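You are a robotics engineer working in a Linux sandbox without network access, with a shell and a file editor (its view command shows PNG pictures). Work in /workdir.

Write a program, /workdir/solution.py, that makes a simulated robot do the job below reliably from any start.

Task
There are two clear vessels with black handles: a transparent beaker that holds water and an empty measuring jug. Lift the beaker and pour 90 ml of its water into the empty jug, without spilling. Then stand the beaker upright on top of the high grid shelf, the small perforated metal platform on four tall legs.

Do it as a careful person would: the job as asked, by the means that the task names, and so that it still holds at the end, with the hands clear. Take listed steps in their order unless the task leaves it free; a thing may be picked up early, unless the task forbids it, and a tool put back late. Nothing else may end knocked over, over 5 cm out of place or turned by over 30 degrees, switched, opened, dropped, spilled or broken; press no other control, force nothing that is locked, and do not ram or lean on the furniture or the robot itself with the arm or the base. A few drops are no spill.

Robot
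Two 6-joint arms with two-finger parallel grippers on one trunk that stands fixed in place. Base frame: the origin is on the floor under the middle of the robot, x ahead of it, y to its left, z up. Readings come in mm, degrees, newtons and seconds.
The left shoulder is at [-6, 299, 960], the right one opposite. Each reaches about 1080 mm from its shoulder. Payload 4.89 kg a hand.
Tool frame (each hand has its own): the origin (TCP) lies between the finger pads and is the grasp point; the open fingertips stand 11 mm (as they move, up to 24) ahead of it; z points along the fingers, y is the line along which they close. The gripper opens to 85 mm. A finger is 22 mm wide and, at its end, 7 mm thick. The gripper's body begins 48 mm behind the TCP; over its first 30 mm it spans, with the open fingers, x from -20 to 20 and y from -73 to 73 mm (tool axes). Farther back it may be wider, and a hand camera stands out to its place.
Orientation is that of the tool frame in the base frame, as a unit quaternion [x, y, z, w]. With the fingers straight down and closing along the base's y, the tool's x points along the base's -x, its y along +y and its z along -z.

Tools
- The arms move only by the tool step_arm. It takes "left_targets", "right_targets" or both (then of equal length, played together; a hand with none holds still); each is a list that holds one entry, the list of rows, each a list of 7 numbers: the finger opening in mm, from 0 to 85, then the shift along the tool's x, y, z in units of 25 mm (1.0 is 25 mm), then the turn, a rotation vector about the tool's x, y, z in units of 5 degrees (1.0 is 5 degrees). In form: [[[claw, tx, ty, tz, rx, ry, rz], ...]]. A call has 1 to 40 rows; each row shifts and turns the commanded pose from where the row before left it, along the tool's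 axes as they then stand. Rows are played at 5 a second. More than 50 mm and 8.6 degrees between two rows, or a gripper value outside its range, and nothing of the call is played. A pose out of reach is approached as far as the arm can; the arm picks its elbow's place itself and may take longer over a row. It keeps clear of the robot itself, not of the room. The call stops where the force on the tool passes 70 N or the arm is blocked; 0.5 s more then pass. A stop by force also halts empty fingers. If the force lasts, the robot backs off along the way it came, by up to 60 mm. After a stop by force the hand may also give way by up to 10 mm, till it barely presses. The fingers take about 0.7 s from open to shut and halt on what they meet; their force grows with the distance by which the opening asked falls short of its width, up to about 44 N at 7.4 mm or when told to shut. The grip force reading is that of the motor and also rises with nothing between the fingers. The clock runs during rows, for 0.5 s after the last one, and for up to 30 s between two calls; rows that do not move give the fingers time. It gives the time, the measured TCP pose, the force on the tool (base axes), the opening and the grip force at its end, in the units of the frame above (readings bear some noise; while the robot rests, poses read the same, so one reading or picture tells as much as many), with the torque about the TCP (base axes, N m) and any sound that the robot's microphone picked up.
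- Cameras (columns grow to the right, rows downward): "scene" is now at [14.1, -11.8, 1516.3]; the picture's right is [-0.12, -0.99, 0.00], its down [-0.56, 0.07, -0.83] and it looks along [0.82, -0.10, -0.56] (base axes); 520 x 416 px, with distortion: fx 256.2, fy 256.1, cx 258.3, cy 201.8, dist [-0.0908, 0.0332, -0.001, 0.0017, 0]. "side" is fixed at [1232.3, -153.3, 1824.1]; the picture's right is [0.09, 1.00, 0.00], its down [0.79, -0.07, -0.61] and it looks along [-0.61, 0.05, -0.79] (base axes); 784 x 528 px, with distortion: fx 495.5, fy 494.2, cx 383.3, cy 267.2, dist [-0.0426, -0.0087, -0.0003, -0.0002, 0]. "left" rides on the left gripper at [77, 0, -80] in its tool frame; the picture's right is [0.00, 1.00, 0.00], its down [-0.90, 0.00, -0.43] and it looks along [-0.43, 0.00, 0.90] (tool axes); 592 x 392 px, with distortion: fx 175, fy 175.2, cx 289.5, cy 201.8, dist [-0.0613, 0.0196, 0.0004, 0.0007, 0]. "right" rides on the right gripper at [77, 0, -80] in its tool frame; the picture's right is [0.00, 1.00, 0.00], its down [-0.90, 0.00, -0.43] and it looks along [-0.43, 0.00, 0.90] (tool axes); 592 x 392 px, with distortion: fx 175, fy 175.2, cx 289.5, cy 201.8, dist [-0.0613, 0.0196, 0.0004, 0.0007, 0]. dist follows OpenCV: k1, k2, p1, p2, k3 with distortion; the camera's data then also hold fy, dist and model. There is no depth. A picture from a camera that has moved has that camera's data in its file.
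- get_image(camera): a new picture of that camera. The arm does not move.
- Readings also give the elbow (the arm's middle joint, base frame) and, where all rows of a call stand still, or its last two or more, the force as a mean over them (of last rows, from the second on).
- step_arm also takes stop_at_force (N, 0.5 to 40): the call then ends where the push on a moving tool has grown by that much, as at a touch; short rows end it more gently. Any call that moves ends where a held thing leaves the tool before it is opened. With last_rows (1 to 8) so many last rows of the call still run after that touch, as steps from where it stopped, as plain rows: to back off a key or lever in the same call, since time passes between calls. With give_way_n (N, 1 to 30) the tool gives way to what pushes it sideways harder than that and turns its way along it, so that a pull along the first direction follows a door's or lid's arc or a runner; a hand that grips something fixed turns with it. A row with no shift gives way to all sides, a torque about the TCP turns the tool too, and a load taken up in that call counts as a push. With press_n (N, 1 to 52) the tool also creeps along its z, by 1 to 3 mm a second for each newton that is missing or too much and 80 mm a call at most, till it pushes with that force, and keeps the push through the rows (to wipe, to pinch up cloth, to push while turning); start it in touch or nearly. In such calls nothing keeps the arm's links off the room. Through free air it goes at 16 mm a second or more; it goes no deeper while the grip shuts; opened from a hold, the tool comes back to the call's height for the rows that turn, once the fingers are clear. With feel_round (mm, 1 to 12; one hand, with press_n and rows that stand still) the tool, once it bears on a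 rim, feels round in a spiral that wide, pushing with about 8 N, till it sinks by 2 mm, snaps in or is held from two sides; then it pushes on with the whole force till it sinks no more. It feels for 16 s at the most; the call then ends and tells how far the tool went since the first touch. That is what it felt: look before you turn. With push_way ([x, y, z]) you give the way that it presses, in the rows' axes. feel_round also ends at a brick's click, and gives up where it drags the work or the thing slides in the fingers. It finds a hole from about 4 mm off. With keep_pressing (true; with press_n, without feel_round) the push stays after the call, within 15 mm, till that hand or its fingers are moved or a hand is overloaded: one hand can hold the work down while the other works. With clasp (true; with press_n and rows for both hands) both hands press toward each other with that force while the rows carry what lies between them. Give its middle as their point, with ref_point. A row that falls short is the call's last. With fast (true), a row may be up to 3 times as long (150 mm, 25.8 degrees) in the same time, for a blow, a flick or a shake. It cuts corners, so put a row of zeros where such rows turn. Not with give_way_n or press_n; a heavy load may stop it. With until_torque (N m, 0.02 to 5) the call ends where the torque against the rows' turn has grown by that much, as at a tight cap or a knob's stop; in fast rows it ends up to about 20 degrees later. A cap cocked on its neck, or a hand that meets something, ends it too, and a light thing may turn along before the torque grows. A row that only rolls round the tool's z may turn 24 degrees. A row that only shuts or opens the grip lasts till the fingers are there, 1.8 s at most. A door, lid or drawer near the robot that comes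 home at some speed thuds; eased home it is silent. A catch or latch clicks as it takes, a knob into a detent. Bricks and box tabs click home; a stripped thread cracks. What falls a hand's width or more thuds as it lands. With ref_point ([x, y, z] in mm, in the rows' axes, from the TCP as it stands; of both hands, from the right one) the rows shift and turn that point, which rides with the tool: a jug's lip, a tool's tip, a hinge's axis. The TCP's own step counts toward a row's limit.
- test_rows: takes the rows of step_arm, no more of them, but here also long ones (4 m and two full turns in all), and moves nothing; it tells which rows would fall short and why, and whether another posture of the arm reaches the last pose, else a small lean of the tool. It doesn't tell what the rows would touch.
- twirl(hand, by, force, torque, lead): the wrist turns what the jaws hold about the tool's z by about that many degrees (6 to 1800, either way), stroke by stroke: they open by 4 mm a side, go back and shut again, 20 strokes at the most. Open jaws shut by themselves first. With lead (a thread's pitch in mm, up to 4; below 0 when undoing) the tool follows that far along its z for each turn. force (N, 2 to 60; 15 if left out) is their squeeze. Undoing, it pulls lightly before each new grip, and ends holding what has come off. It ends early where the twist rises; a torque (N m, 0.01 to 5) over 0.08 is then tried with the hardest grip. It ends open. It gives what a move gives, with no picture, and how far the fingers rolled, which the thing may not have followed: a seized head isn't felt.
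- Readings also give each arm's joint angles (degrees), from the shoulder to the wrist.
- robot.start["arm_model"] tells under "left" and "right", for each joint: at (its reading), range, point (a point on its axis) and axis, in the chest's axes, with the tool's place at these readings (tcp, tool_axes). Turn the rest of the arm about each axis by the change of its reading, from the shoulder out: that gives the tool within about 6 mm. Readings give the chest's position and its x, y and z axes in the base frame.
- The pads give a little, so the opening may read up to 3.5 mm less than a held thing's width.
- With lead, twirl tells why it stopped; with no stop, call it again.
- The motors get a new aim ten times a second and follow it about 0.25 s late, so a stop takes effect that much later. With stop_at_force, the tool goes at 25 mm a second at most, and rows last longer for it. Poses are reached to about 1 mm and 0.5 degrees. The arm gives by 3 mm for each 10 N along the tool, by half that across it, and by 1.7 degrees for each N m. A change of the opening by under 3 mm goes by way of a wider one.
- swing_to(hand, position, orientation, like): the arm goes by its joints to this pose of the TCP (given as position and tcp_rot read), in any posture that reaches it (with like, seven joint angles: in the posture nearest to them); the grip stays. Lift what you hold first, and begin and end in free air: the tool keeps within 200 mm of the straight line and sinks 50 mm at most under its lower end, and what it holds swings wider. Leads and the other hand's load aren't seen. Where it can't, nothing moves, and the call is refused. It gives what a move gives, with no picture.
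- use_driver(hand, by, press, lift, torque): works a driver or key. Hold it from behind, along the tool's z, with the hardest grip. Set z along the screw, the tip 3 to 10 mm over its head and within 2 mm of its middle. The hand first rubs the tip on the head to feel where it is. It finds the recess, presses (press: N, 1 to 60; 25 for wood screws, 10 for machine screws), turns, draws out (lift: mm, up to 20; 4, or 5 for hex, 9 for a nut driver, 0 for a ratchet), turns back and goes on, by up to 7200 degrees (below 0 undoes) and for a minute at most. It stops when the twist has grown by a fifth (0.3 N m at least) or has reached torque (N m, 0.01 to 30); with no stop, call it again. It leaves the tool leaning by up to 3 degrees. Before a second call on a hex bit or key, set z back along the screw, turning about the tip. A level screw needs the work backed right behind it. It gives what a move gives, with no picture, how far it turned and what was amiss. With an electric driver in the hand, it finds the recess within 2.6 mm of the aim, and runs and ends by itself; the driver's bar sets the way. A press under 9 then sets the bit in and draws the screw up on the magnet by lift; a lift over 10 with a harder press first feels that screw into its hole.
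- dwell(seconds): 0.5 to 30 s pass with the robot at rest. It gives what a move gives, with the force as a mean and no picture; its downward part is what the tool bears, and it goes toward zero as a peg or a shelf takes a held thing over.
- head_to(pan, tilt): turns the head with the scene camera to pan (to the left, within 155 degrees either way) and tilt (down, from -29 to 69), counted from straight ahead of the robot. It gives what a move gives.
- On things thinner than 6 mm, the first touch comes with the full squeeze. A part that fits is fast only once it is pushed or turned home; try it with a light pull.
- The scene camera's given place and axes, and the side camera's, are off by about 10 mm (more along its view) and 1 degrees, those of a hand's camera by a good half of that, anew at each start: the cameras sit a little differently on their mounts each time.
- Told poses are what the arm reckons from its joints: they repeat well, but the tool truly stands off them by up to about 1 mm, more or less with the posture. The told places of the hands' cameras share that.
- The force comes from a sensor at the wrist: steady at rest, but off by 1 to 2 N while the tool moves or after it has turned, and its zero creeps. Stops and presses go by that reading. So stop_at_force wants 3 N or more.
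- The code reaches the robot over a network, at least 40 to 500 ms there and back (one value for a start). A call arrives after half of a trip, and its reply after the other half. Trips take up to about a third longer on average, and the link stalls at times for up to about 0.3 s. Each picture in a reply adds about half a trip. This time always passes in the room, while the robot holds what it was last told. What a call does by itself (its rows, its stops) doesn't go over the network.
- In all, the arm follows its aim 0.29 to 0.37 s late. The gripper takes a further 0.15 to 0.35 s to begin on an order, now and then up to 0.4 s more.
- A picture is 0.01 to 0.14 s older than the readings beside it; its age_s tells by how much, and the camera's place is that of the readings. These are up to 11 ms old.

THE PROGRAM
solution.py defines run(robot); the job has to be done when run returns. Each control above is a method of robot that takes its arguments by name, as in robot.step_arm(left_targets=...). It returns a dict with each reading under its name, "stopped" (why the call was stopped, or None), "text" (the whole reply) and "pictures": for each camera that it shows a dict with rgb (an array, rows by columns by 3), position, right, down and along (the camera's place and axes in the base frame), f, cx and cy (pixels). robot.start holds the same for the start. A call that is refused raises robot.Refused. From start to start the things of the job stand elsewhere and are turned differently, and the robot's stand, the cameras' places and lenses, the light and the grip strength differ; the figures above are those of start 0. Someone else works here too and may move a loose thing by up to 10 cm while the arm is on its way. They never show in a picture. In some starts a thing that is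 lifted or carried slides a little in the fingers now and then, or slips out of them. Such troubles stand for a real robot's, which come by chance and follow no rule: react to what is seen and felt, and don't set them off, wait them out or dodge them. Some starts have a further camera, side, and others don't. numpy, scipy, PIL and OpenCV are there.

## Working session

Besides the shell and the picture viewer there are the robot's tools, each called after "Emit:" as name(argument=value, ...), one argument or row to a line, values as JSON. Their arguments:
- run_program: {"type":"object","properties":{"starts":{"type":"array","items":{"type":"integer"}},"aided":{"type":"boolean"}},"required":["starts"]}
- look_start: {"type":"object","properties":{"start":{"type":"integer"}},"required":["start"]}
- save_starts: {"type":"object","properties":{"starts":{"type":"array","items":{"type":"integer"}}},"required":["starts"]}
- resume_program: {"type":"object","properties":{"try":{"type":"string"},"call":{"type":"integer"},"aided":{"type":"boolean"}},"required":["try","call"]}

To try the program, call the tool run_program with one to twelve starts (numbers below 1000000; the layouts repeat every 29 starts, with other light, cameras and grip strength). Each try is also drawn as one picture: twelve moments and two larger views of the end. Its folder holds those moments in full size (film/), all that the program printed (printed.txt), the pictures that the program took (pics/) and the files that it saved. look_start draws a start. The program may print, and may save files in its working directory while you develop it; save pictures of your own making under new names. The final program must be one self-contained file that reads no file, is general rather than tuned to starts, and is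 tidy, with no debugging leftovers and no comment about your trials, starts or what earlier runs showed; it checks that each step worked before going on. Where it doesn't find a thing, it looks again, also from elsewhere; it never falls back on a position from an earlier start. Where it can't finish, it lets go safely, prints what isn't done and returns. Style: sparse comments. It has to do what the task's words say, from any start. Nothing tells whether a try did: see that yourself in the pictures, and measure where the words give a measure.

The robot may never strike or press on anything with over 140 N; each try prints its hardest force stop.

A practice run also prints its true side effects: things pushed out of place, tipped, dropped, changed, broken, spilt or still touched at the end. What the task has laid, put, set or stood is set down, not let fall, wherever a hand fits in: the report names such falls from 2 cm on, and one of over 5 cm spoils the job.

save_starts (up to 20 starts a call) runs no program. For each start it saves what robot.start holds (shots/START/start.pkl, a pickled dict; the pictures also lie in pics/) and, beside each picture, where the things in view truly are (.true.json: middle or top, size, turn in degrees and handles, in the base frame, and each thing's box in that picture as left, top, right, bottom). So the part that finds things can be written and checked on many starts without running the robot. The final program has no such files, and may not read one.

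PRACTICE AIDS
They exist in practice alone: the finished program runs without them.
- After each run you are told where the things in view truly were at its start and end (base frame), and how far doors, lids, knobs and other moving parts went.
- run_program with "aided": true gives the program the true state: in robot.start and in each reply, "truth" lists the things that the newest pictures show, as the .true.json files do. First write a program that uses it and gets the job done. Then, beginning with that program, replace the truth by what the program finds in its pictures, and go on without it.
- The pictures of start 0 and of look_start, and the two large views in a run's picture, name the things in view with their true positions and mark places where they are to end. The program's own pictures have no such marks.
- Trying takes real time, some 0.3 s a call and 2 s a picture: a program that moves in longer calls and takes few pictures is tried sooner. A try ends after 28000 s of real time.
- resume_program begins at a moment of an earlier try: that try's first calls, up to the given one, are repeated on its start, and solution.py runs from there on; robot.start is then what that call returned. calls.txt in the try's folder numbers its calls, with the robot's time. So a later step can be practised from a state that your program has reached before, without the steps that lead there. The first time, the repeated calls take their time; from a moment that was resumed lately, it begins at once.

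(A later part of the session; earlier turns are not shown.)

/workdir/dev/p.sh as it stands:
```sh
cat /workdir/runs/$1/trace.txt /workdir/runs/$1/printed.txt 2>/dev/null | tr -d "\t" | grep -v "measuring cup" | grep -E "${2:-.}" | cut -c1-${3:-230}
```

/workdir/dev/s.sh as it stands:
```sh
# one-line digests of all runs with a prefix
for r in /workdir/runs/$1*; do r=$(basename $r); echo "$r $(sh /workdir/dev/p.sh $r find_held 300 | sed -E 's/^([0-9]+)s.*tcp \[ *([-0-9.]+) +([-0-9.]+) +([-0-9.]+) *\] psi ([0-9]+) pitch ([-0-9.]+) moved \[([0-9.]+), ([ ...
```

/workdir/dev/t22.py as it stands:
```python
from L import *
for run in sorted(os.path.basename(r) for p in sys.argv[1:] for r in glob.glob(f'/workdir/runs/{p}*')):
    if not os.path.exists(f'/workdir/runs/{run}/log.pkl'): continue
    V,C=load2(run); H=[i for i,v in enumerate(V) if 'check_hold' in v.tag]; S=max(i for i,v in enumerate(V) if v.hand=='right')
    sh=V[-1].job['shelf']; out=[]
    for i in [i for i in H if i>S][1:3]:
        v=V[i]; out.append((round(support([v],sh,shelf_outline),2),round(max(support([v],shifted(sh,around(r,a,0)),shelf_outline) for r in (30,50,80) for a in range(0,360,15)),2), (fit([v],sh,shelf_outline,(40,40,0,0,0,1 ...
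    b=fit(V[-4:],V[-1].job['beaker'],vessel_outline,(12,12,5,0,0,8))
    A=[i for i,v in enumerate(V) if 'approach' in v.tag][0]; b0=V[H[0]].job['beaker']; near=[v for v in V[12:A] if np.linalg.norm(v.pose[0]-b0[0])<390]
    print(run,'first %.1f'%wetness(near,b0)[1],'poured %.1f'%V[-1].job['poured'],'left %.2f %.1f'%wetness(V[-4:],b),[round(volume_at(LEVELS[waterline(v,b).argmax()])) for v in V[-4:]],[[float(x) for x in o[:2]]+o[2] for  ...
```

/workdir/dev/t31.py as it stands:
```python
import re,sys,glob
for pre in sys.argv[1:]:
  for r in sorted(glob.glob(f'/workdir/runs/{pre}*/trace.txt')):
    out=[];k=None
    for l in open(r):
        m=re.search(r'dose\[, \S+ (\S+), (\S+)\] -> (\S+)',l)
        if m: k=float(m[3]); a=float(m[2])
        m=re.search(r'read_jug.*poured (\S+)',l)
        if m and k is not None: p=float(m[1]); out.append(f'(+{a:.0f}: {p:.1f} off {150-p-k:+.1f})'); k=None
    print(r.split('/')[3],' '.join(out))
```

Emit:
run_program(
  starts=[203,204,205,206,207,208],
)

```text
start 203: the program ran to its end; ended at 305 s after 122 calls; force stops 0; side effects: none; picture: runs/027_start203/film.png
truly, at the start (base frame, mm): transparent beaker middle [943.0, -181.0, 946.0], turned -113.0 degrees; cloudy measuring jug middle [716.0, 191.0, 915.0], turned 79.0 degrees; high grid shelf top [631.0, -402.0, 1041.0], turned 0.0 degrees
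truly, at the end (base frame, mm): transparent beaker middle [636.0, -390.0, 1096.0], turned -122.0 degrees; cloudy measuring jug middle [716.0, 191.0, 915.0], turned 79.0 degrees; high grid shelf top [631.0, -402.0, 1041.0], turned 0.0 degrees
truly, parts that move: wax paper box lid turns from 0 (shut) to 130 (open) degrees: 18.6 at the start, 18.6 to 18.6 on the way, 18.6 at the end; upright clamp handle slides from 0 (shut) to -43 (open) mm: 0 at the start, 0 to 0 on the way, 0 at the end; upright clamp screw turns from 0 (shut) to 3700 (open) degrees: 7.3 at the start, 7.3 to 7.3 on the way, 7.3 at the end; upright clamp pad slides from -58 (shut) to 42 (open) mm: 0.1 at the start, 0.1 to 0.1 on the way, 0.1 at the end
88.18753826030547 True True

start 204: the program ran to its end; ended at 319 s after 121 calls; force stops 0; side effects: none; picture: runs/027_start204/film.png
truly, at the start (base frame, mm): transparent beaker middle [943.0, -81.0, 946.0], turned -113.0 degrees; cloudy measuring jug middle [659.0, 289.0, 915.0], turned 111.0 degrees; high grid shelf top [631.0, -302.0, 1041.0], turned 0.0 degrees
truly, at the end (base frame, mm): transparent beaker middle [637.0, -290.0, 1096.0], turned -119.0 degrees; cloudy measuring jug middle [659.0, 289.0, 915.0], turned 111.0 degrees; high grid shelf top [631.0, -302.0, 1041.0], turned 0.0 degrees
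truly, parts that move: wax paper box lid turns from 0 (shut) to 130 (open) degrees: 18.6 at the start, 18.6 to 18.6 on the way, 18.6 at the end; upright clamp handle slides from 0 (shut) to -43 (open) mm: 0 at the start, 0 to 0 on the way, 0 at the end; upright clamp screw turns from 0 (shut) to 3700 (open) degrees: 7.3 at the start, 7.3 to 7.3 on the way, 7.3 at the end; upright clamp pad slides from -58 (shut) to 42 (open) mm: 0.1 at the start, 0.1 to 0.1 on the way, 0.1 at the end
89.33207495397298 True True

start 205: the program ran to its end; ended at 267 s after 121 calls; force stops 0; side effects: none; picture: runs/027_start205/film.png
truly, at the start (base frame, mm): transparent beaker middle [943.0, -81.0, 946.0], turned -113.0 degrees; cloudy measuring jug middle [631.0, 281.0, 915.0], turned 67.0 degrees; high grid shelf top [631.0, -302.0, 1041.0], turned 0.0 degrees
truly, at the end (base frame, mm): transparent beaker middle [636.0, -290.0, 1096.0], turned -119.0 degrees; cloudy measuring jug middle [631.0, 281.0, 915.0], turned 67.0 degrees; high grid shelf top [631.0, -302.0, 1041.0], turned 0.0 degrees
truly, parts that move: wax paper box lid turns from 0 (shut) to 130 (open) degrees: 18.6 at the start, 18.6 to 18.6 on the way, 18.6 at the end; upright clamp handle slides from 0 (shut) to -43 (open) mm: 0 at the start, 0 to 0 on the way, 0 at the end; upright clamp screw turns from 0 (shut) to 3700 (open) degrees: 7.3 at the start, 7.3 to 7.3 on the way, 7.3 at the end; upright clamp pad slides from -58 (shut) to 42 (open) mm: 0.1 at the start, 0.1 to 0.1 on the way, 0.1 at the end
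90.47799580585608 True True

start 206: the program ran to its end; ended at 263 s after 121 calls; force stops 0; side effects: none; picture: runs/027_start206/film.png
truly, at the start (base frame, mm): transparent beaker middle [943.0, -131.0, 946.0], turned -113.0 degrees; cloudy measuring jug middle [762.0, 274.0, 915.0], turned 180.0 degrees; high grid shelf top [631.0, -352.0, 1041.0], turned 0.0 degrees
truly, at the end (base frame, mm): transparent beaker middle [632.0, -342.0, 1096.0], turned -119.0 degrees; cloudy measuring jug middle [762.0, 274.0, 915.0], turned 180.0 degrees; high grid shelf top [631.0, -352.0, 1041.0], turned 0.0 degrees
truly, parts that move: wax paper box lid turns from 0 (shut) to 130 (open) degrees: 18.6 at the start, 18.6 to 18.6 on the way, 18.6 at the end; upright clamp handle slides from 0 (shut) to -43 (open) mm: 0 at the start, 0 to 0 on the way, 0 at the end; upright clamp screw turns from 0 (shut) to 3700 (open) degrees: 7.3 at the start, 7.3 to 7.3 on the way, 7.3 at the end; upright clamp pad slides from -58 (shut) to 42 (open) mm: 0.1 at the start, 0.1 to 0.1 on the way, 0.1 at the end
91.62530165242214 True True

start 207: the program ran to its end; ended at 273 s after 122 calls; force stops 0; side effects: none; picture: runs/027_start207/film.png
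truly, at the start (base frame, mm): transparent beaker middle [943.0, -81.0, 946.0], turned -113.0 degrees; cloudy measuring jug middle [727.0, 285.0, 915.0], turned -156.0 degrees; high grid shelf top [631.0, -302.0, 1041.0], turned 0.0 degrees
truly, at the end (base frame, mm): transparent beaker middle [634.0, -292.0, 1096.0], turned -119.0 degrees; cloudy measuring jug middle [727.0, 285.0, 915.0], turned -156.0 degrees; high grid shelf top [631.0, -302.0, 1041.0], turned 0.0 degrees
truly, parts that move: wax paper box lid turns from 0 (shut) to 130 (open) degrees: 18.6 at the start, 18.6 to 18.6 on the way, 18.6 at the end; upright clamp handle slides from 0 (shut) to -43 (open) mm: 0 at the start, 0 to 0 on the way, 0 at the end; upright clamp screw turns from 0 (shut) to 3700 (open) degrees: 7.3 at the start, 7.3 to 7.3 on the way, 7.3 at the end; upright clamp pad slides from -58 (shut) to 42 (open) mm: 0.1 at the start, 0.1 to 0.1 on the way, 0.1 at the end
88.18753826030547 True True

start 208: the program ran to its end; ended at 281 s after 120 calls; force stops 0; side effects: none; picture: runs/027_start208/film.png
truly, at the start (base frame, mm): transparent beaker middle [943.0, -181.0, 946.0], turned -113.0 degrees; cloudy measuring jug middle [703.0, 187.0, 915.0], turned -124.0 degrees; high grid shelf top [631.0, -402.0, 1041.0], turned 0.0 degrees
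truly, at the end (base frame, mm): transparent beaker middle [636.0, -392.0, 1096.0], turned -122.0 degrees; cloudy measuring jug middle [703.0, 187.0, 915.0], turned -124.0 degrees; high grid shelf top [631.0, -402.0, 1041.0], turned 0.0 degrees
truly, parts that move: wax paper box lid turns from 0 (shut) to 130 (open) degrees: 18.6 at the start, 18.6 to 18.6 on the way, 18.6 at the end; upright clamp handle slides from 0 (shut) to -43 (open) mm: 0 at the start, 0 to 0 on the way, 0 at the end; upright clamp screw turns from 0 (shut) to 3700 (open) degrees: 7.3 at the start, 7.3 to 7.3 on the way, 7.3 at the end; upright clamp pad slides from -58 (shut) to 42 (open) mm: 0.1 at the start, 0.1 to 0.1 on the way, 0.1 at the end
93.92407167547607 True True
```

```bash
cd /workdir && sh dev/s.sh 027; python3 dev/t31.py 027; cd dev; python3 t22.py 027
```

```text
027_start203 [#1 x-1 z82 psi63 p37] [#2 x-2 z84 psi63 p33] [#4 x-3 z84 psi63 p29] [#15 x-3 z85 psi63 p27]  ml: 0.14 459.5ml,0.80 46.8ml,0.81 72.3ml,0.78 88.2ml, shelf 0.36 0.37  red 0.23
027_start204 [#1 x-0 z83 psi63 p37]  ml: 0.20 320.1ml,0.60 39.2ml,0.64 79.1ml,0.64 89.3ml, shelf 0.38 0.38  red 0.21
027_start205 [#1 x-0 z82 psi63 p36] [#13 x-2 z84 psi63 p34] [#14 x-2 z85 psi63 p30]  ml: 0.25 487.8ml,0.58 41.4ml,0.64 80.2ml,0.67 90.5ml, shelf 0.38 0.38  red 0.17
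027_start206 [#1 x-4 z90 psi65 p29] [#2 x-5 z89 psi67 p24] [#3 x-6 z92 psi65 p22] [#4 x-7 z90 psi64 p18] [#6 x-8 z89 psi64 p14] [#13 x-8 z88 psi65 p10] [#14 x-8 z88 psi64 p7]  ml: 0.22 478.3ml,0.58 40.3ml,0.56 80.2ml,0.62 91.6ml, shelf 0.35 0.36  red 0.25
027_start207 [#1 x-1 z83 psi63 p37] [#14 x-6 z88 psi62 p19] [#15 x-6 z89 psi62 p17]  ml: 0.09 422.6ml,0.48 45.7ml,0.51 74.6ml,0.51 89.3ml, shelf 0.38 0.37  red 0.18
027_start208 [#1 x-1 z82 psi63 p37] [#2 x-2 z83 psi63 p34] [#4 x-2 z84 psi62 p30] [#13 x-4 z86 psi63 p25]  ml: 0.11 383.6ml,0.73 43.5ml,0.76 72.3ml,0.76 93.9ml, shelf 0.35 0.36  red 0.22
027_start203 (+55: 46.8 off -4.3) (+28: 71.2 off -3.7) (+19: 88.2 off -2.7)
027_start204 (+55: 39.2 off -3.1) (+36: 79.1 off -5.4) (+11: 89.3 off -4.7)
027_start205 (+55: 40.3 off -2.2) (+35: 80.2 off -4.0) (+10: 90.5 off -4.4)
027_start206 (+55: 39.2 off -1.8) (+36: 79.1 off -4.0) (+11: 91.6 off -2.6)
027_start207 (+55: 44.6 off -4.3) (+30: 74.6 off -6.1) (+15: 88.2 off -4.5)
027_start208 (+55: 43.5 off -5.0) (+31: 72.3 off -3.5) (+18: 93.9 off -5.6)
027_start203 first 148.3 poured 88.2 left 0.72 63.4 [61, 62, 66, 64] [[-0.03, 0.08, 6.0, 5.0], [-0.04, 0.08, -3.0, 5.0]]
027_start204 first 150.8 poured 89.3 left 0.80 65.6 [62, 64, 66, 67] [[0.0, 0.14, 3.0, 4.0], [-0.0, 0.11, 3.0, 5.0]]
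027_start205 first 148.3 poured 90.5 left 0.70 64.5 [61, 62, 63, 67] [[0.29, 0.15, 1.0, 1.0], [0.2, 0.17, 2.0, 2.0]]
027_start206 first 150.8 poured 91.6 left 0.54 57.8 [52, 362, 57, 60] [[0.03, 0.18, -7.0, 11.0], [0.0, 0.04, 0.0, 0.0]]
027_start207 first 149.6 poured 88.2 left 0.63 66.7 [62, 68, 67, 69] [[0.01, 0.12, -3.0, 6.0], [0.07, 0.14, -3.0, 6.0]]
027_start208 first 150.8 poured 93.9 left 0.68 58.9 [54, 61, 60, 60] [[-0.01, 0.1, -1.0, 5.0], [0.07, 0.16, -4.0, 7.0]]
```

View /workdir/runs/027_start208/film.png

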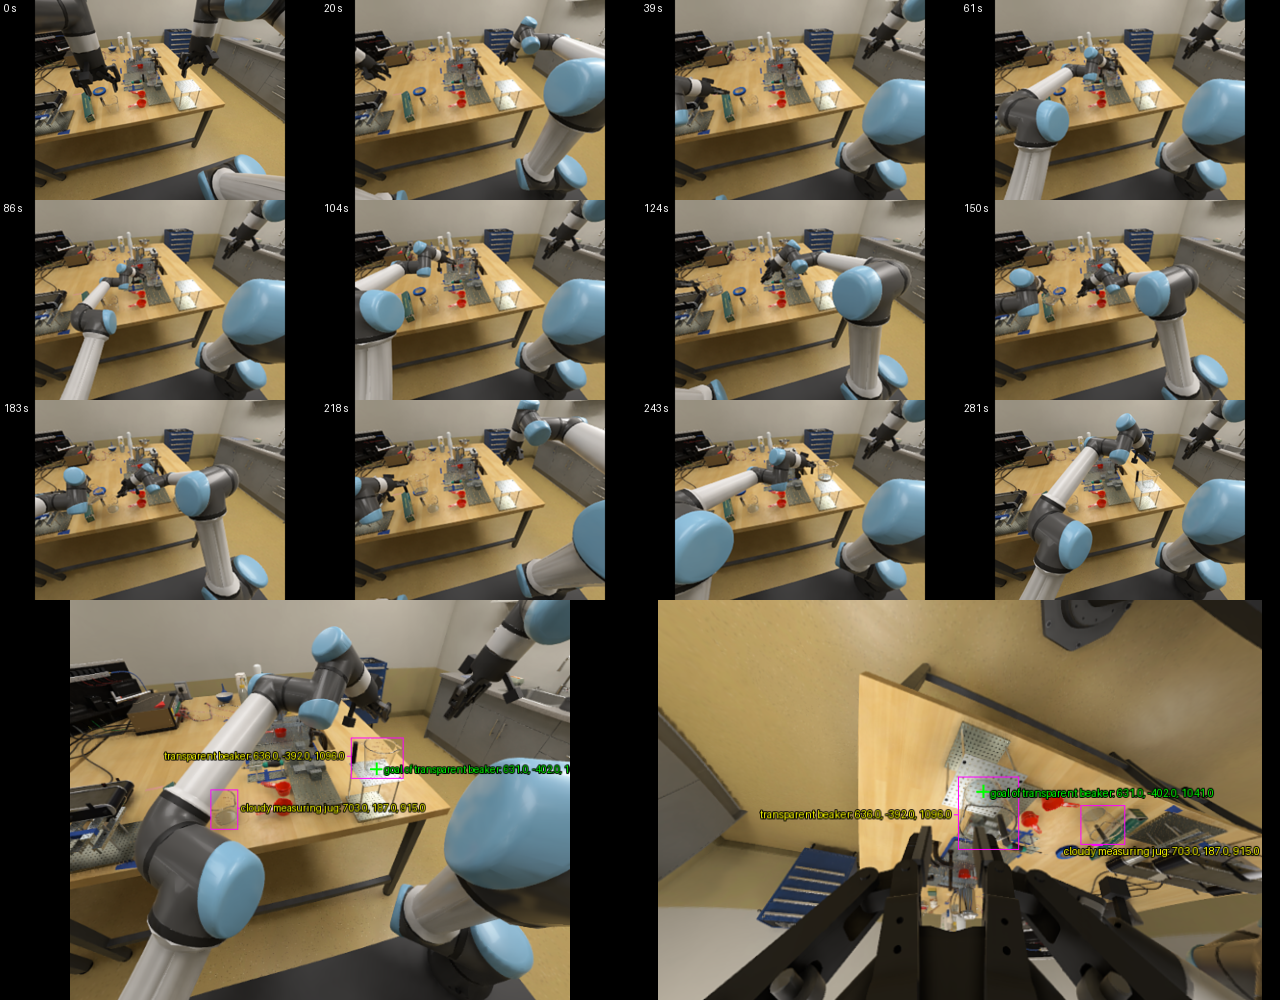

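```bash
cd /workdir/dev && cat t11.py; python3 t11.py 027_start205; ls -t *.png | head -2
```

```text
from L import *
ims=[]
for run in sys.argv[1:]:
    V,C=load2(run)
    for v in [v for v in V if 'read_jug' in v.tag][-3:]:
        j=v.job['jug']; w=waterline(v,j); c=v.project(placed(j,[[0,0,20]]))[0]; k=4.6
        M=np.float32([[-k,0,230+k*c[0]],[0,-k,130+k*c[1]]])
        im=cv2.warpAffine(np.ascontiguousarray(v.rgb[...,::-1]),M,(460,280),flags=cv2.INTER_CUBIC)
        m=volume_at(LEVELS)<150
        ims.append(np.vstack([im,plot(volume_at(LEVELS)[m],[w[m]],f"{run} {v.tag} t={v.st['t']:.1f} {volume_at(LEVELS[w.argmax()]):.1f}",460,90)]))
sheet(ims,3)
m.png
m2.png
```

```bash
cd /workdir/dev && python3 t11.py 027_start205 027_start207 027_start208
```

```text
(no output)
```

View /workdir/dev/m.png

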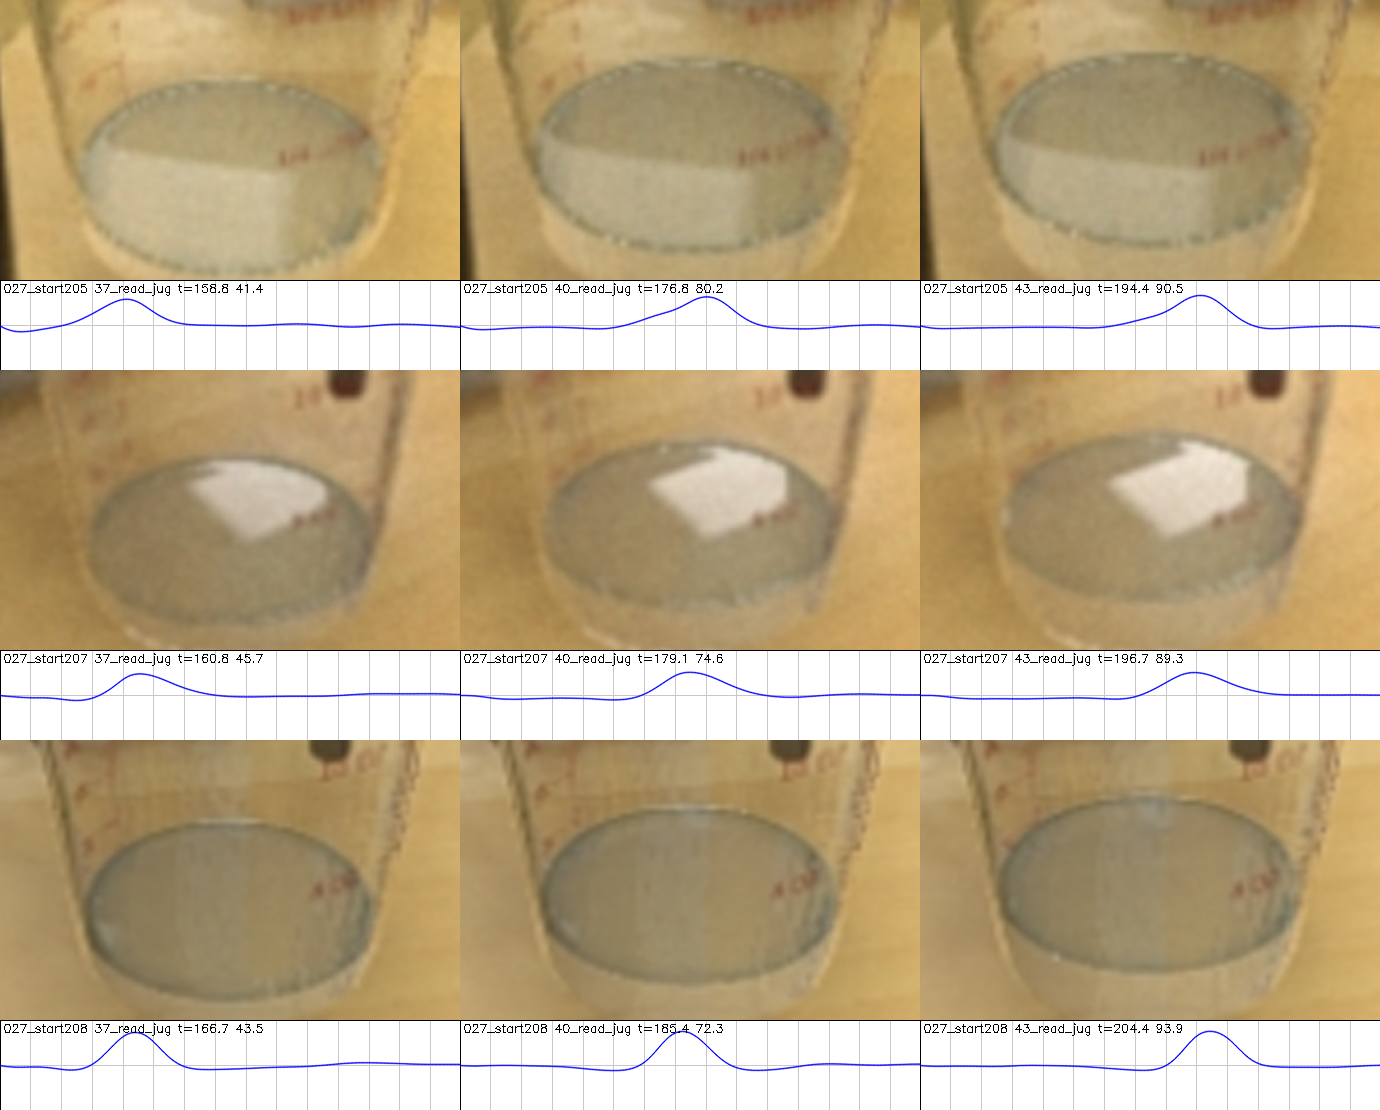

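Emit:
run_program(
  starts=[209,210,211,212,213,214],
)

```text
start 209: the program ran to its end; ended at 300 s after 120 calls; force stops 0; side effects: none; picture: runs/028_start209/film.png
truly, at the start (base frame, mm): transparent beaker middle [943.0, -131.0, 946.0], turned -113.0 degrees; cloudy measuring jug middle [778.0, 231.0, 915.0], turned -125.0 degrees; high grid shelf top [631.0, -352.0, 1041.0], turned 0.0 degrees
truly, at the end (base frame, mm): transparent beaker middle [635.0, -341.0, 1096.0], turned -121.0 degrees; cloudy measuring jug middle [778.0, 231.0, 915.0], turned -125.0 degrees; high grid shelf top [631.0, -352.0, 1041.0], turned 0.0 degrees
truly, parts that move: wax paper box lid turns from 0 (shut) to 130 (open) degrees: 18.6 at the start, 18.6 to 18.6 on the way, 18.6 at the end; upright clamp handle slides from 0 (shut) to -43 (open) mm: 0 at the start, 0 to 0 on the way, 0 at the end; upright clamp screw turns from 0 (shut) to 3700 (open) degrees: 7.3 at the start, 7.3 to 7.3 on the way, 7.3 at the end; upright clamp pad slides from -58 (shut) to 42 (open) mm: 0.1 at the start, 0.1 to 0.1 on the way, 0.1 at the end
88.18753826030547 True True

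start 210: the program ran to its end; ended at 279 s after 121 calls; force stops 0; side effects: none; picture: runs/028_start210/film.png
truly, at the start (base frame, mm): transparent beaker middle [943.0, -81.0, 946.0], turned -113.0 degrees; cloudy measuring jug middle [691.0, 327.0, 915.0], turned 2.0 degrees; high grid shelf top [631.0, -302.0, 1041.0], turned 0.0 degrees
truly, at the end (base frame, mm): transparent beaker middle [633.0, -291.0, 1096.0], turned -118.0 degrees; cloudy measuring jug middle [691.0, 327.0, 915.0], turned 2.0 degrees; high grid shelf top [631.0, -302.0, 1041.0], turned 0.0 degrees
truly, parts that move: wax paper box lid turns from 0 (shut) to 130 (open) degrees: 18.6 at the start, 18.6 to 18.6 on the way, 18.6 at the end; upright clamp handle slides from 0 (shut) to -43 (open) mm: 0 at the start, 0 to 0 on the way, 0 at the end; upright clamp screw turns from 0 (shut) to 3700 (open) degrees: 7.3 at the start, 7.3 to 7.3 on the way, 7.3 at the end; upright clamp pad slides from -58 (shut) to 42 (open) mm: 0.1 at the start, 0.1 to 0.1 on the way, 0.1 at the end
92.77399333013979 True True

start 211: the program ran to its end; ended at 332 s after 123 calls; force stops 0; side effects: none; picture: runs/028_start211/film.png
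truly, at the start (base frame, mm): transparent beaker middle [943.0, -131.0, 946.0], turned -113.0 degrees; cloudy measuring jug middle [734.0, 244.0, 915.0], turned -76.0 degrees; high grid shelf top [631.0, -352.0, 1041.0], turned 0.0 degrees
truly, at the end (base frame, mm): transparent beaker middle [637.0, -340.0, 1096.0], turned -119.0 degrees; cloudy measuring jug middle [734.0, 244.0, 915.0], turned -76.0 degrees; high grid shelf top [631.0, -352.0, 1041.0], turned 0.0 degrees
truly, parts that move: wax paper box lid turns from 0 (shut) to 130 (open) degrees: 18.6 at the start, 18.6 to 18.6 on the way, 18.6 at the end; upright clamp handle slides from 0 (shut) to -43 (open) mm: 0 at the start, 0 to 0 on the way, 0 at the end; upright clamp screw turns from 0 (shut) to 3700 (open) degrees: 7.3 at the start, 7.3 to 7.3 on the way, 7.3 at the end; upright clamp pad slides from -58 (shut) to 42 (open) mm: 0.1 at the start, 0.1 to 0.1 on the way, 0.1 at the end
90.47799580585608 True True

start 212: the program ran to its end; ended at 268 s after 121 calls; force stops 0; side effects: none; picture: runs/028_start212/film.png
truly, at the start (base frame, mm): transparent beaker middle [943.0, -131.0, 946.0], turned -113.0 degrees; cloudy measuring jug middle [750.0, 243.0, 915.0], turned -115.0 degrees; high grid shelf top [631.0, -352.0, 1041.0], turned 0.0 degrees
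truly, at the end (base frame, mm): transparent beaker middle [634.0, -340.0, 1096.0], turned -122.0 degrees; cloudy measuring jug middle [750.0, 243.0, 915.0], turned -115.0 degrees; high grid shelf top [631.0, -352.0, 1041.0], turned 0.0 degrees
truly, parts that move: wax paper box lid turns from 0 (shut) to 130 (open) degrees: 18.6 at the start, 18.6 to 18.6 on the way, 18.6 at the end; upright clamp handle slides from 0 (shut) to -43 (open) mm: 0 at the start, 0 to 0 on the way, 0 at the end; upright clamp screw turns from 0 (shut) to 3700 (open) degrees: 7.3 at the start, 7.3 to 7.3 on the way, 7.3 at the end; upright clamp pad slides from -58 (shut) to 42 (open) mm: 0.1 at the start, 0.1 to 0.1 on the way, 0.1 at the end
89.33207495397298 True True

start 213: the program ran to its end; ended at 324 s after 124 calls; force stops 0; side effects: none; picture: runs/028_start213/film.png
truly, at the start (base frame, mm): transparent beaker middle [943.0, -131.0, 946.0], turned -113.0 degrees; cloudy measuring jug middle [612.0, 241.0, 915.0], turned 0.0 degrees; high grid shelf top [631.0, -352.0, 1041.0], turned 0.0 degrees
truly, at the end (base frame, mm): transparent beaker middle [636.0, -340.0, 1096.0], turned -119.0 degrees; cloudy measuring jug middle [612.0, 241.0, 915.0], turned 0.0 degrees; high grid shelf top [631.0, -352.0, 1041.0], turned 0.0 degrees
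truly, parts that move: wax paper box lid turns from 0 (shut) to 130 (open) degrees: 18.6 at the start, 18.6 to 18.6 on the way, 18.6 at the end; upright clamp handle slides from 0 (shut) to -43 (open) mm: 0 at the start, 0 to 0 on the way, 0 at the end; upright clamp screw turns from 0 (shut) to 3700 (open) degrees: 7.3 at the start, 7.3 to 7.3 on the way, 7.3 at the end; upright clamp pad slides from -58 (shut) to 42 (open) mm: 0.1 at the start, 0.1 to 0.1 on the way, 0.1 at the end
90.47799580585608 True True

start 214: the program ran to its end; ended at 303 s after 119 calls; force stops 0; side effects: none; picture: runs/028_start214/film.png
truly, at the start (base frame, mm): transparent beaker middle [943.0, -181.0, 946.0], turned -113.0 degrees; cloudy measuring jug middle [670.0, 145.0, 915.0], turned 5.0 degrees; high grid shelf top [631.0, -402.0, 1041.0], turned 0.0 degrees
truly, at the end (base frame, mm): transparent beaker middle [637.0, -393.0, 1096.0], turned -122.0 degrees; cloudy measuring jug middle [670.0, 145.0, 915.0], turned 5.0 degrees; high grid shelf top [631.0, -402.0, 1041.0], turned 0.0 degrees
truly, parts that move: wax paper box lid turns from 0 (shut) to 130 (open) degrees: 18.6 at the start, 18.6 to 18.6 on the way, 18.6 at the end; upright clamp handle slides from 0 (shut) to -43 (open) mm: 0 at the start, 0 to 0 on the way, 0 at the end; upright clamp screw turns from 0 (shut) to 3700 (open) degrees: 7.3 at the start, 7.3 to 7.3 on the way, 7.3 at the end; upright clamp pad slides from -58 (shut) to 42 (open) mm: 0.1 at the start, 0.1 to 0.1 on the way, 0.1 at the end
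88.18753826030547 True True
```

Emit:
run_program(
  starts=[215,216,217,218,219,220],
)

```text
start 215: the program ran to its end; ended at 297 s after 120 calls; force stops 0; side effects: none; picture: runs/029_start215/film.png
truly, at the start (base frame, mm): transparent beaker middle [943.0, -131.0, 946.0], turned -113.0 degrees; cloudy measuring jug middle [762.0, 239.0, 915.0], turned 172.0 degrees; high grid shelf top [631.0, -352.0, 1041.0], turned 0.0 degrees
truly, at the end (base frame, mm): transparent beaker middle [636.0, -342.0, 1096.0], turned -121.0 degrees; cloudy measuring jug middle [762.0, 239.0, 915.0], turned 171.0 degrees; high grid shelf top [631.0, -352.0, 1041.0], turned 0.0 degrees
truly, parts that move: wax paper box lid turns from 0 (shut) to 130 (open) degrees: 18.6 at the start, 18.6 to 18.6 on the way, 18.6 at the end; upright clamp handle slides from 0 (shut) to -43 (open) mm: 0 at the start, 0 to 0 on the way, 0 at the end; upright clamp screw turns from 0 (shut) to 3700 (open) degrees: 7.3 at the start, 7.3 to 7.3 on the way, 7.3 at the end; upright clamp pad slides from -58 (shut) to 42 (open) mm: 0.1 at the start, 0.1 to 0.1 on the way, 0.1 at the end
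90.47799580585608 True True

start 216: the program ran to its end; ended at 272 s after 120 calls; force stops 0; side effects: none; picture: runs/029_start216/film.png
truly, at the start (base frame, mm): transparent beaker middle [943.0, -131.0, 946.0], turned -113.0 degrees; cloudy measuring jug middle [791.0, 231.0, 915.0], turned -103.0 degrees; high grid shelf top [631.0, -352.0, 1041.0], turned 0.0 degrees
truly, at the end (base frame, mm): transparent beaker middle [636.0, -340.0, 1096.0], turned -122.0 degrees; cloudy measuring jug middle [791.0, 231.0, 915.0], turned -103.0 degrees; high grid shelf top [631.0, -352.0, 1041.0], turned 0.0 degrees
truly, parts that move: wax paper box lid turns from 0 (shut) to 130 (open) degrees: 18.6 at the start, 18.6 to 18.6 on the way, 18.6 at the end; upright clamp handle slides from 0 (shut) to -43 (open) mm: 0 at the start, 0 to 0 on the way, 0 at the end; upright clamp screw turns from 0 (shut) to 3700 (open) degrees: 7.3 at the start, 7.3 to 7.3 on the way, 7.3 at the end; upright clamp pad slides from -58 (shut) to 42 (open) mm: 0.1 at the start, 0.1 to 0.1 on the way, 0.1 at the end
91.62530165242214 True True

start 217: the program ran to its end; ended at 268 s after 120 calls; force stops 0; side effects: none; picture: runs/029_start217/film.png
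truly, at the start (base frame, mm): transparent beaker middle [943.0, -131.0, 946.0], turned -113.0 degrees; cloudy measuring jug middle [728.0, 258.0, 915.0], turned 10.0 degrees; high grid shelf top [631.0, -352.0, 1041.0], turned 0.0 degrees
truly, at the end (base frame, mm): transparent beaker middle [636.0, -338.0, 1096.0], turned -120.0 degrees; cloudy measuring jug middle [728.0, 258.0, 915.0], turned 10.0 degrees; high grid shelf top [631.0, -352.0, 1041.0], turned 0.0 degrees
truly, parts that move: wax paper box lid turns from 0 (shut) to 130 (open) degrees: 18.6 at the start, 18.6 to 18.6 on the way, 18.6 at the end; upright clamp handle slides from 0 (shut) to -43 (open) mm: 0 at the start, 0 to 0 on the way, 0 at the end; upright clamp screw turns from 0 (shut) to 3700 (open) degrees: 7.3 at the start, 7.3 to 7.3 on the way, 7.3 at the end; upright clamp pad slides from -58 (shut) to 42 (open) mm: 0.1 at the start, 0.1 to 0.1 on the way, 0.1 at the end
89.33207495397298 True True

start 218: the program ran to its end; ended at 282 s after 120 calls; force stops 0; side effects: none; picture: runs/029_start218/film.png
truly, at the start (base frame, mm): transparent beaker middle [943.0, -181.0, 946.0], turned -113.0 degrees; cloudy measuring jug middle [679.0, 159.0, 915.0], turned -3.0 degrees; high grid shelf top [631.0, -402.0, 1041.0], turned 0.0 degrees
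truly, at the end (base frame, mm): transparent beaker middle [636.0, -391.0, 1096.0], turned -122.0 degrees; cloudy measuring jug middle [679.0, 159.0, 915.0], turned -3.0 degrees; high grid shelf top [631.0, -402.0, 1041.0], turned 0.0 degrees
truly, parts that move: wax paper box lid turns from 0 (shut) to 130 (open) degrees: 18.6 at the start, 18.6 to 18.6 on the way, 18.6 at the end; upright clamp handle slides from 0 (shut) to -43 (open) mm: 0 at the start, 0 to 0 on the way, 0 at the end; upright clamp screw turns from 0 (shut) to 3700 (open) degrees: 7.3 at the start, 7.3 to 7.3 on the way, 7.3 at the end; upright clamp pad slides from -58 (shut) to 42 (open) mm: 0.1 at the start, 0.1 to 0.1 on the way, 0.1 at the end
87.04438488838527 True True

start 219: the program ran to its end; ended at 329 s after 120 calls; force stops 0; side effects: none; picture: runs/029_start219/film.png
truly, at the start (base frame, mm): transparent beaker middle [943.0, -81.0, 946.0], turned -113.0 degrees; cloudy measuring jug middle [666.0, 284.0, 915.0], turned -90.0 degrees; high grid shelf top [631.0, -302.0, 1041.0], turned 0.0 degrees
truly, at the end (base frame, mm): transparent beaker middle [635.0, -289.0, 1096.0], turned -116.0 degrees; cloudy measuring jug middle [666.0, 284.0, 915.0], turned -90.0 degrees; high grid shelf top [631.0, -302.0, 1041.0], turned 0.0 degrees
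truly, parts that move: wax paper box lid turns from 0 (shut) to 130 (open) degrees: 18.6 at the start, 18.6 to 18.6 on the way, 18.6 at the end; upright clamp handle slides from 0 (shut) to -43 (open) mm: 0 at the start, 0 to 0 on the way, 0 at the end; upright clamp screw turns from 0 (shut) to 3700 (open) degrees: 7.3 at the start, 7.3 to 7.3 on the way, 7.3 at the end; upright clamp pad slides from -58 (shut) to 42 (open) mm: 0.1 at the start, 0.1 to 0.1 on the way, 0.1 at the end
87.04438488838527 True True

start 220: the program ran to its end; ended at 269 s after 121 calls; force stops 0; side effects: none; picture: runs/029_start220/film.png
truly, at the start (base frame, mm): transparent beaker middle [943.0, -181.0, 946.0], turned -113.0 degrees; cloudy measuring jug middle [604.0, 173.0, 915.0], turned -89.0 degrees; high grid shelf top [631.0, -402.0, 1041.0], turned 0.0 degrees
truly, at the end (base frame, mm): transparent beaker middle [637.0, -392.0, 1096.0], turned -123.0 degrees; cloudy measuring jug middle [604.0, 173.0, 915.0], turned -89.0 degrees; high grid shelf top [631.0, -402.0, 1041.0], turned 0.0 degrees
truly, parts that move: wax paper box lid turns from 0 (shut) to 130 (open) degrees: 18.6 at the start, 18.6 to 18.6 on the way, 18.6 at the end; upright clamp handle slides from 0 (shut) to -43 (open) mm: 0 at the start, 0 to 0 on the way, 0 at the end; upright clamp screw turns from 0 (shut) to 3700 (open) degrees: 7.3 at the start, 7.3 to 7.3 on the way, 7.3 at the end; upright clamp pad slides from -58 (shut) to 42 (open) mm: 0.1 at the start, 0.1 to 0.1 on the way, 0.1 at the end
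91.62530165242214 True True
```

```bash
cd /workdir && sh dev/s.sh 028;  sh dev/s.sh 029; cd dev; python3 t22.py 028 | cut -c1-80; python3 t22.py 029 | cut -c1-80; df -h /workdir | tail -1
```

```text
028_start209 [#1 x-1 z82 psi63 p37]  ml: 0.08 398.5ml,0.75 42.4ml,0.78 75.7ml,0.77 89.3ml, shelf 0.36 0.36  red 0.23
028_start210 [#1 x-0 z83 psi63 p37]  ml: 0.18 278.5ml,0.70 45.7ml,0.75 72.3ml,0.67 92.8ml, shelf 0.40 0.40  red 0.20
028_start211 [#1 x-0 z82 psi64 p37] [#4 x-4 z85 psi62 p24]  ml: 0.11 456.4ml,0.66 41.4ml,0.67 75.7ml,0.60 91.6ml, shelf 0.37 0.37  red 0.22
028_start212 [#1 x-2 z87 psi65 p19] [#14 x-2 z87 psi64 p16]  ml: 0.16 439.4ml,0.63 42.4ml,0.70 73.4ml,0.68 89.3ml, shelf 0.35 0.35  red 0.23
028_start213 [#1 x-2 z83 psi63 p36] [#4 x-2 z84 psi62 p30] [#6 x-4 z86 psi62 p25] [#7 x-6 z88 psi63 p21] [#15 x-7 z90 psi63 p17]  ml: 0.34 468.9ml,0.68 45.7ml,0.72 73.4ml,0.65 91.6ml, shelf 0.37 0.38  red 0.24
028_start214 [#1 x-1 z83 psi64 p37]  ml: 0.09 478.3ml,0.61 44.6ml,0.64 77.9ml,0.63 88.2ml, shelf 0.34 0.35  red 0.19
029_start215 [#1 x-0 z84 psi63 p37] [#2 x-1 z83 psi63 p34] [#4 x-2 z84 psi63 p30] [#13 x-4 z86 psi64 p27] [#14 x-5 z89 psi63 p20]  ml: 0.22 444.0ml,0.55 44.6ml,0.56 75.7ml,0.59 90.5ml, shelf 0.35 0.36  red 0.22
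029_start216 [#1 x-1 z83 psi64 p37] [#16 x-2 z84 psi64 p35]  ml: 0.22 425.6ml,0.78 38.1ml,0.86 74.6ml,0.85 91.6ml, shelf 0.36 0.37  red 0.18
029_start217 [#1 x-1 z83 psi63 p37] [#4 x-1 z83 psi62 p33]  ml: 0.05 68.9ml,0.64 45.7ml,0.70 74.6ml,0.69 90.5ml, shelf 0.31 0.30  red 0.18
45s #16 look_closely[, left, [1144.6 -271.5  839.4], -42.51] -> [None, []]
45s #16 look_closely[, left, [1144.6 -271.5  839.4], -72.51] -> [None, []]
45s #16 look_closely[, left, [1144.6 -271.5  839.4], -12.51] -> [None, []]
029_start218 [#1 x-1 z83 psi63 p37] [#14 x-2 z84 psi63 p33]  ml: 0.14 465.8ml,0.80 45.7ml,0.82 77.9ml,0.79 88.2ml, shelf 0.34 0.34  red 0.20
029_start219 [#1 x-1 z82 psi63 p37] [#3 x-4 z84 psi65 p24] [#4 x-3 z84 psi64 p19] [#6 x-8 z88 psi64 p11] [#14 x-8 z88 psi64 p9]  ml: 0.10 486.2ml,0.73 47.9ml,0.75 74.6ml,0.74 88.2ml, shelf 0.41 0.41  red 0.21
029_start220 [#1 x-0 z84 psi63 p37] [#4 x-1 z83 psi63 p34] [#6 x-2 z85 psi63 p32] [#13 x-3 z86 psi64 p27] [#15 x-4 z87 psi63 p23]  ml: 0.12 448.6ml,0.56 45.7ml,0.56 77.9ml,0.52 92.8ml, shelf 0.32 0.32  red 0.23
028_start209 first 148.3 poured 88.2 left 0.76 62.2 [61, 63, 61, 64] [[0.05, 0.0
028_start210 first 147.1 poured 92.8 left 0.75 60.0 [58, 63, 58, 61] [[-0.01, 0.
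028_start211 first 149.6 poured 90.5 left 0.74 60.0 [57, 60, 58, 62] [[-0.05, 0.
028_start212 first 152.0 poured 89.3 left 0.69 63.4 [66, 215, 60, 64] [[0.05, 0.
028_start213 first 148.3 poured 90.5 left 0.77 60.0 [57, 64, 56, 60] [[-0.1, 0.1
028_start214 first 149.6 poured 88.2 left 0.66 61.1 [60, 64, 59, 63] [[-0.01, 0.
029_start215 first 149.6 poured 90.5 left 0.67 62.2 [60, 64, 61, 64] [[0.1, 0.12
029_start216 first 149.6 poured 91.6 left 0.70 58.9 [57, 60, 57, 63] [[0.04, 0.1
029_start217 first 148.3 poured 89.3 left 0.56 63.4 [61, 148, 62, 66] [[0.17, 0.
029_start218 first 149.6 poured 87.0 left 0.75 64.5 [62, 68, 62, 66] [[-0.01, 0.
029_start219 first 148.3 poured 87.0 left 0.64 63.4 [59, 62, 66, 66] [[0.05, 0.1
029_start220 first 148.3 poured 91.6 left 0.88 61.1 [60, 62, 60, 62] [[-0.08, 0.
/dev/vda        252G  6.9G   75G   9% /
```

Emit:
run_program(
  starts=[221,222,223,224,225,226],
)

```text
start 221: the program ran to its end; ended at 264 s after 120 calls; force stops 0; side effects: none; picture: runs/030_start221/film.png
truly, at the start (base frame, mm): transparent beaker middle [943.0, -181.0, 946.0], turned -113.0 degrees; cloudy measuring jug middle [709.0, 169.0, 915.0], turned -156.0 degrees; high grid shelf top [631.0, -402.0, 1041.0], turned 0.0 degrees
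truly, at the end (base frame, mm): transparent beaker middle [637.0, -388.0, 1096.0], turned -123.0 degrees; cloudy measuring jug middle [709.0, 169.0, 915.0], turned -156.0 degrees; high grid shelf top [631.0, -402.0, 1041.0], turned 0.0 degrees
truly, parts that move: wax paper box lid turns from 0 (shut) to 130 (open) degrees: 18.6 at the start, 18.6 to 18.6 on the way, 18.6 at the end; upright clamp handle slides from 0 (shut) to -43 (open) mm: 0 at the start, 0 to 0 on the way, 0 at the end; upright clamp screw turns from 0 (shut) to 3700 (open) degrees: 7.3 at the start, 7.3 to 7.3 on the way, 7.3 at the end; upright clamp pad slides from -58 (shut) to 42 (open) mm: 0.1 at the start, 0.1 to 0.1 on the way, 0.1 at the end
90.47799580585608 True True

start 222: the program ran to its end; ended at 287 s after 122 calls; force stops 0; side effects: none; picture: runs/030_start222/film.png
truly, at the start (base frame, mm): transparent beaker middle [943.0, -131.0, 946.0], turned -113.0 degrees; cloudy measuring jug middle [759.0, 242.0, 915.0], turned -71.0 degrees; high grid shelf top [631.0, -352.0, 1041.0], turned 0.0 degrees
truly, at the end (base frame, mm): transparent beaker middle [632.0, -339.0, 1096.0], turned -120.0 degrees; cloudy measuring jug middle [759.0, 242.0, 915.0], turned -71.0 degrees; high grid shelf top [631.0, -352.0, 1041.0], turned 0.0 degrees
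truly, parts that move: wax paper box lid turns from 0 (shut) to 130 (open) degrees: 18.6 at the start, 18.6 to 18.6 on the way, 18.6 at the end; upright clamp handle slides from 0 (shut) to -43 (open) mm: 0 at the start, 0 to 0 on the way, 0 at the end; upright clamp screw turns from 0 (shut) to 3700 (open) degrees: 7.3 at the start, 7.3 to 7.3 on the way, 7.3 at the end; upright clamp pad slides from -58 (shut) to 42 (open) mm: 0.1 at the start, 0.1 to 0.1 on the way, 0.1 at the end
88.18753826030547 True True

start 223: the program ran to its end; ended at 267 s after 120 calls; force stops 0; side effects: none; picture: runs/030_start223/film.png
truly, at the start (base frame, mm): transparent beaker middle [943.0, -131.0, 946.0], turned -113.0 degrees; cloudy measuring jug middle [736.0, 265.0, 915.0], turned -6.0 degrees; high grid shelf top [631.0, -352.0, 1041.0], turned 0.0 degrees
truly, at the end (base frame, mm): transparent beaker middle [637.0, -342.0, 1096.0], turned -121.0 degrees; cloudy measuring jug middle [736.0, 265.0, 915.0], turned -6.0 degrees; high grid shelf top [631.0, -352.0, 1041.0], turned 0.0 degrees
truly, parts that move: wax paper box lid turns from 0 (shut) to 130 (open) degrees: 18.6 at the start, 18.6 to 18.6 on the way, 18.6 at the end; upright clamp handle slides from 0 (shut) to -43 (open) mm: 0 at the start, 0 to 0 on the way, 0 at the end; upright clamp screw turns from 0 (shut) to 3700 (open) degrees: 7.3 at the start, 7.3 to 7.3 on the way, 7.3 at the end; upright clamp pad slides from -58 (shut) to 42 (open) mm: 0.1 at the start, 0.1 to 0.1 on the way, 0.1 at the end
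89.33207495397298 True True

start 224: the program ran to its end; ended at 275 s after 124 calls; force stops 0; side effects: none; picture: runs/030_start224/film.png
truly, at the start (base frame, mm): transparent beaker middle [943.0, -131.0, 946.0], turned -113.0 degrees; cloudy measuring jug middle [716.0, 234.0, 915.0], turned -75.0 degrees; high grid shelf top [631.0, -352.0, 1041.0], turned 0.0 degrees
truly, at the end (base frame, mm): transparent beaker middle [632.0, -341.0, 1096.0], turned -117.0 degrees; cloudy measuring jug middle [716.0, 234.0, 915.0], turned -75.0 degrees; high grid shelf top [631.0, -352.0, 1041.0], turned 0.0 degrees
truly, parts that move: wax paper box lid turns from 0 (shut) to 130 (open) degrees: 18.6 at the start, 18.6 to 18.6 on the way, 18.6 at the end; upright clamp handle slides from 0 (shut) to -43 (open) mm: 0 at the start, 0 to 0 on the way, 0 at the end; upright clamp screw turns from 0 (shut) to 3700 (open) degrees: 7.3 at the start, 7.3 to 7.3 on the way, 7.3 at the end; upright clamp pad slides from -58 (shut) to 42 (open) mm: 0.1 at the start, 0.1 to 0.1 on the way, 0.1 at the end
92.77399333013979 True True

start 225: the program ran to its end; ended at 262 s after 120 calls; force stops 0; side effects: none; picture: runs/030_start225/film.png
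truly, at the start (base frame, mm): transparent beaker middle [943.0, -131.0, 946.0], turned -113.0 degrees; cloudy measuring jug middle [765.0, 243.0, 915.0], turned -45.0 degrees; high grid shelf top [631.0, -352.0, 1041.0], turned 0.0 degrees
truly, at the end (base frame, mm): transparent beaker middle [639.0, -340.0, 1096.0], turned -121.0 degrees; cloudy measuring jug middle [765.0, 243.0, 915.0], turned -45.0 degrees; high grid shelf top [631.0, -352.0, 1041.0], turned 0.0 degrees
truly, parts that move: wax paper box lid turns from 0 (shut) to 130 (open) degrees: 18.6 at the start, 18.6 to 18.6 on the way, 18.6 at the end; upright clamp handle slides from 0 (shut) to -43 (open) mm: 0 at the start, 0 to 0 on the way, 0 at the end; upright clamp screw turns from 0 (shut) to 3700 (open) degrees: 7.3 at the start, 7.3 to 7.3 on the way, 7.3 at the end; upright clamp pad slides from -58 (shut) to 42 (open) mm: 0.1 at the start, 0.1 to 0.1 on the way, 0.1 at the end
90.47799580585608 True True

start 226: the program ran to its end; ended at 286 s after 121 calls; force stops 0; side effects: none; picture: runs/030_start226/film.png
truly, at the start (base frame, mm): transparent beaker middle [943.0, -181.0, 946.0], turned -113.0 degrees; cloudy measuring jug middle [756.0, 191.0, 915.0], turned -50.0 degrees; high grid shelf top [631.0, -402.0, 1041.0], turned 0.0 degrees
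truly, at the end (base frame, mm): transparent beaker middle [636.0, -385.0, 1096.0], turned -116.0 degrees; cloudy measuring jug middle [756.0, 191.0, 915.0], turned -50.0 degrees; high grid shelf top [631.0, -402.0, 1041.0], turned 0.0 degrees
truly, parts that move: wax paper box lid turns from 0 (shut) to 130 (open) degrees: 18.6 at the start, 18.6 to 18.6 on the way, 18.6 at the end; upright clamp handle slides from 0 (shut) to -43 (open) mm: 0 at the start, 0 to 0 on the way, 0 at the end; upright clamp screw turns from 0 (shut) to 3700 (open) degrees: 7.3 at the start, 7.3 to 7.3 on the way, 7.3 at the end; upright clamp pad slides from -58 (shut) to 42 (open) mm: 0.1 at the start, 0.1 to 0.1 on the way, 0.1 at the end
89.33207495397298 True True
```

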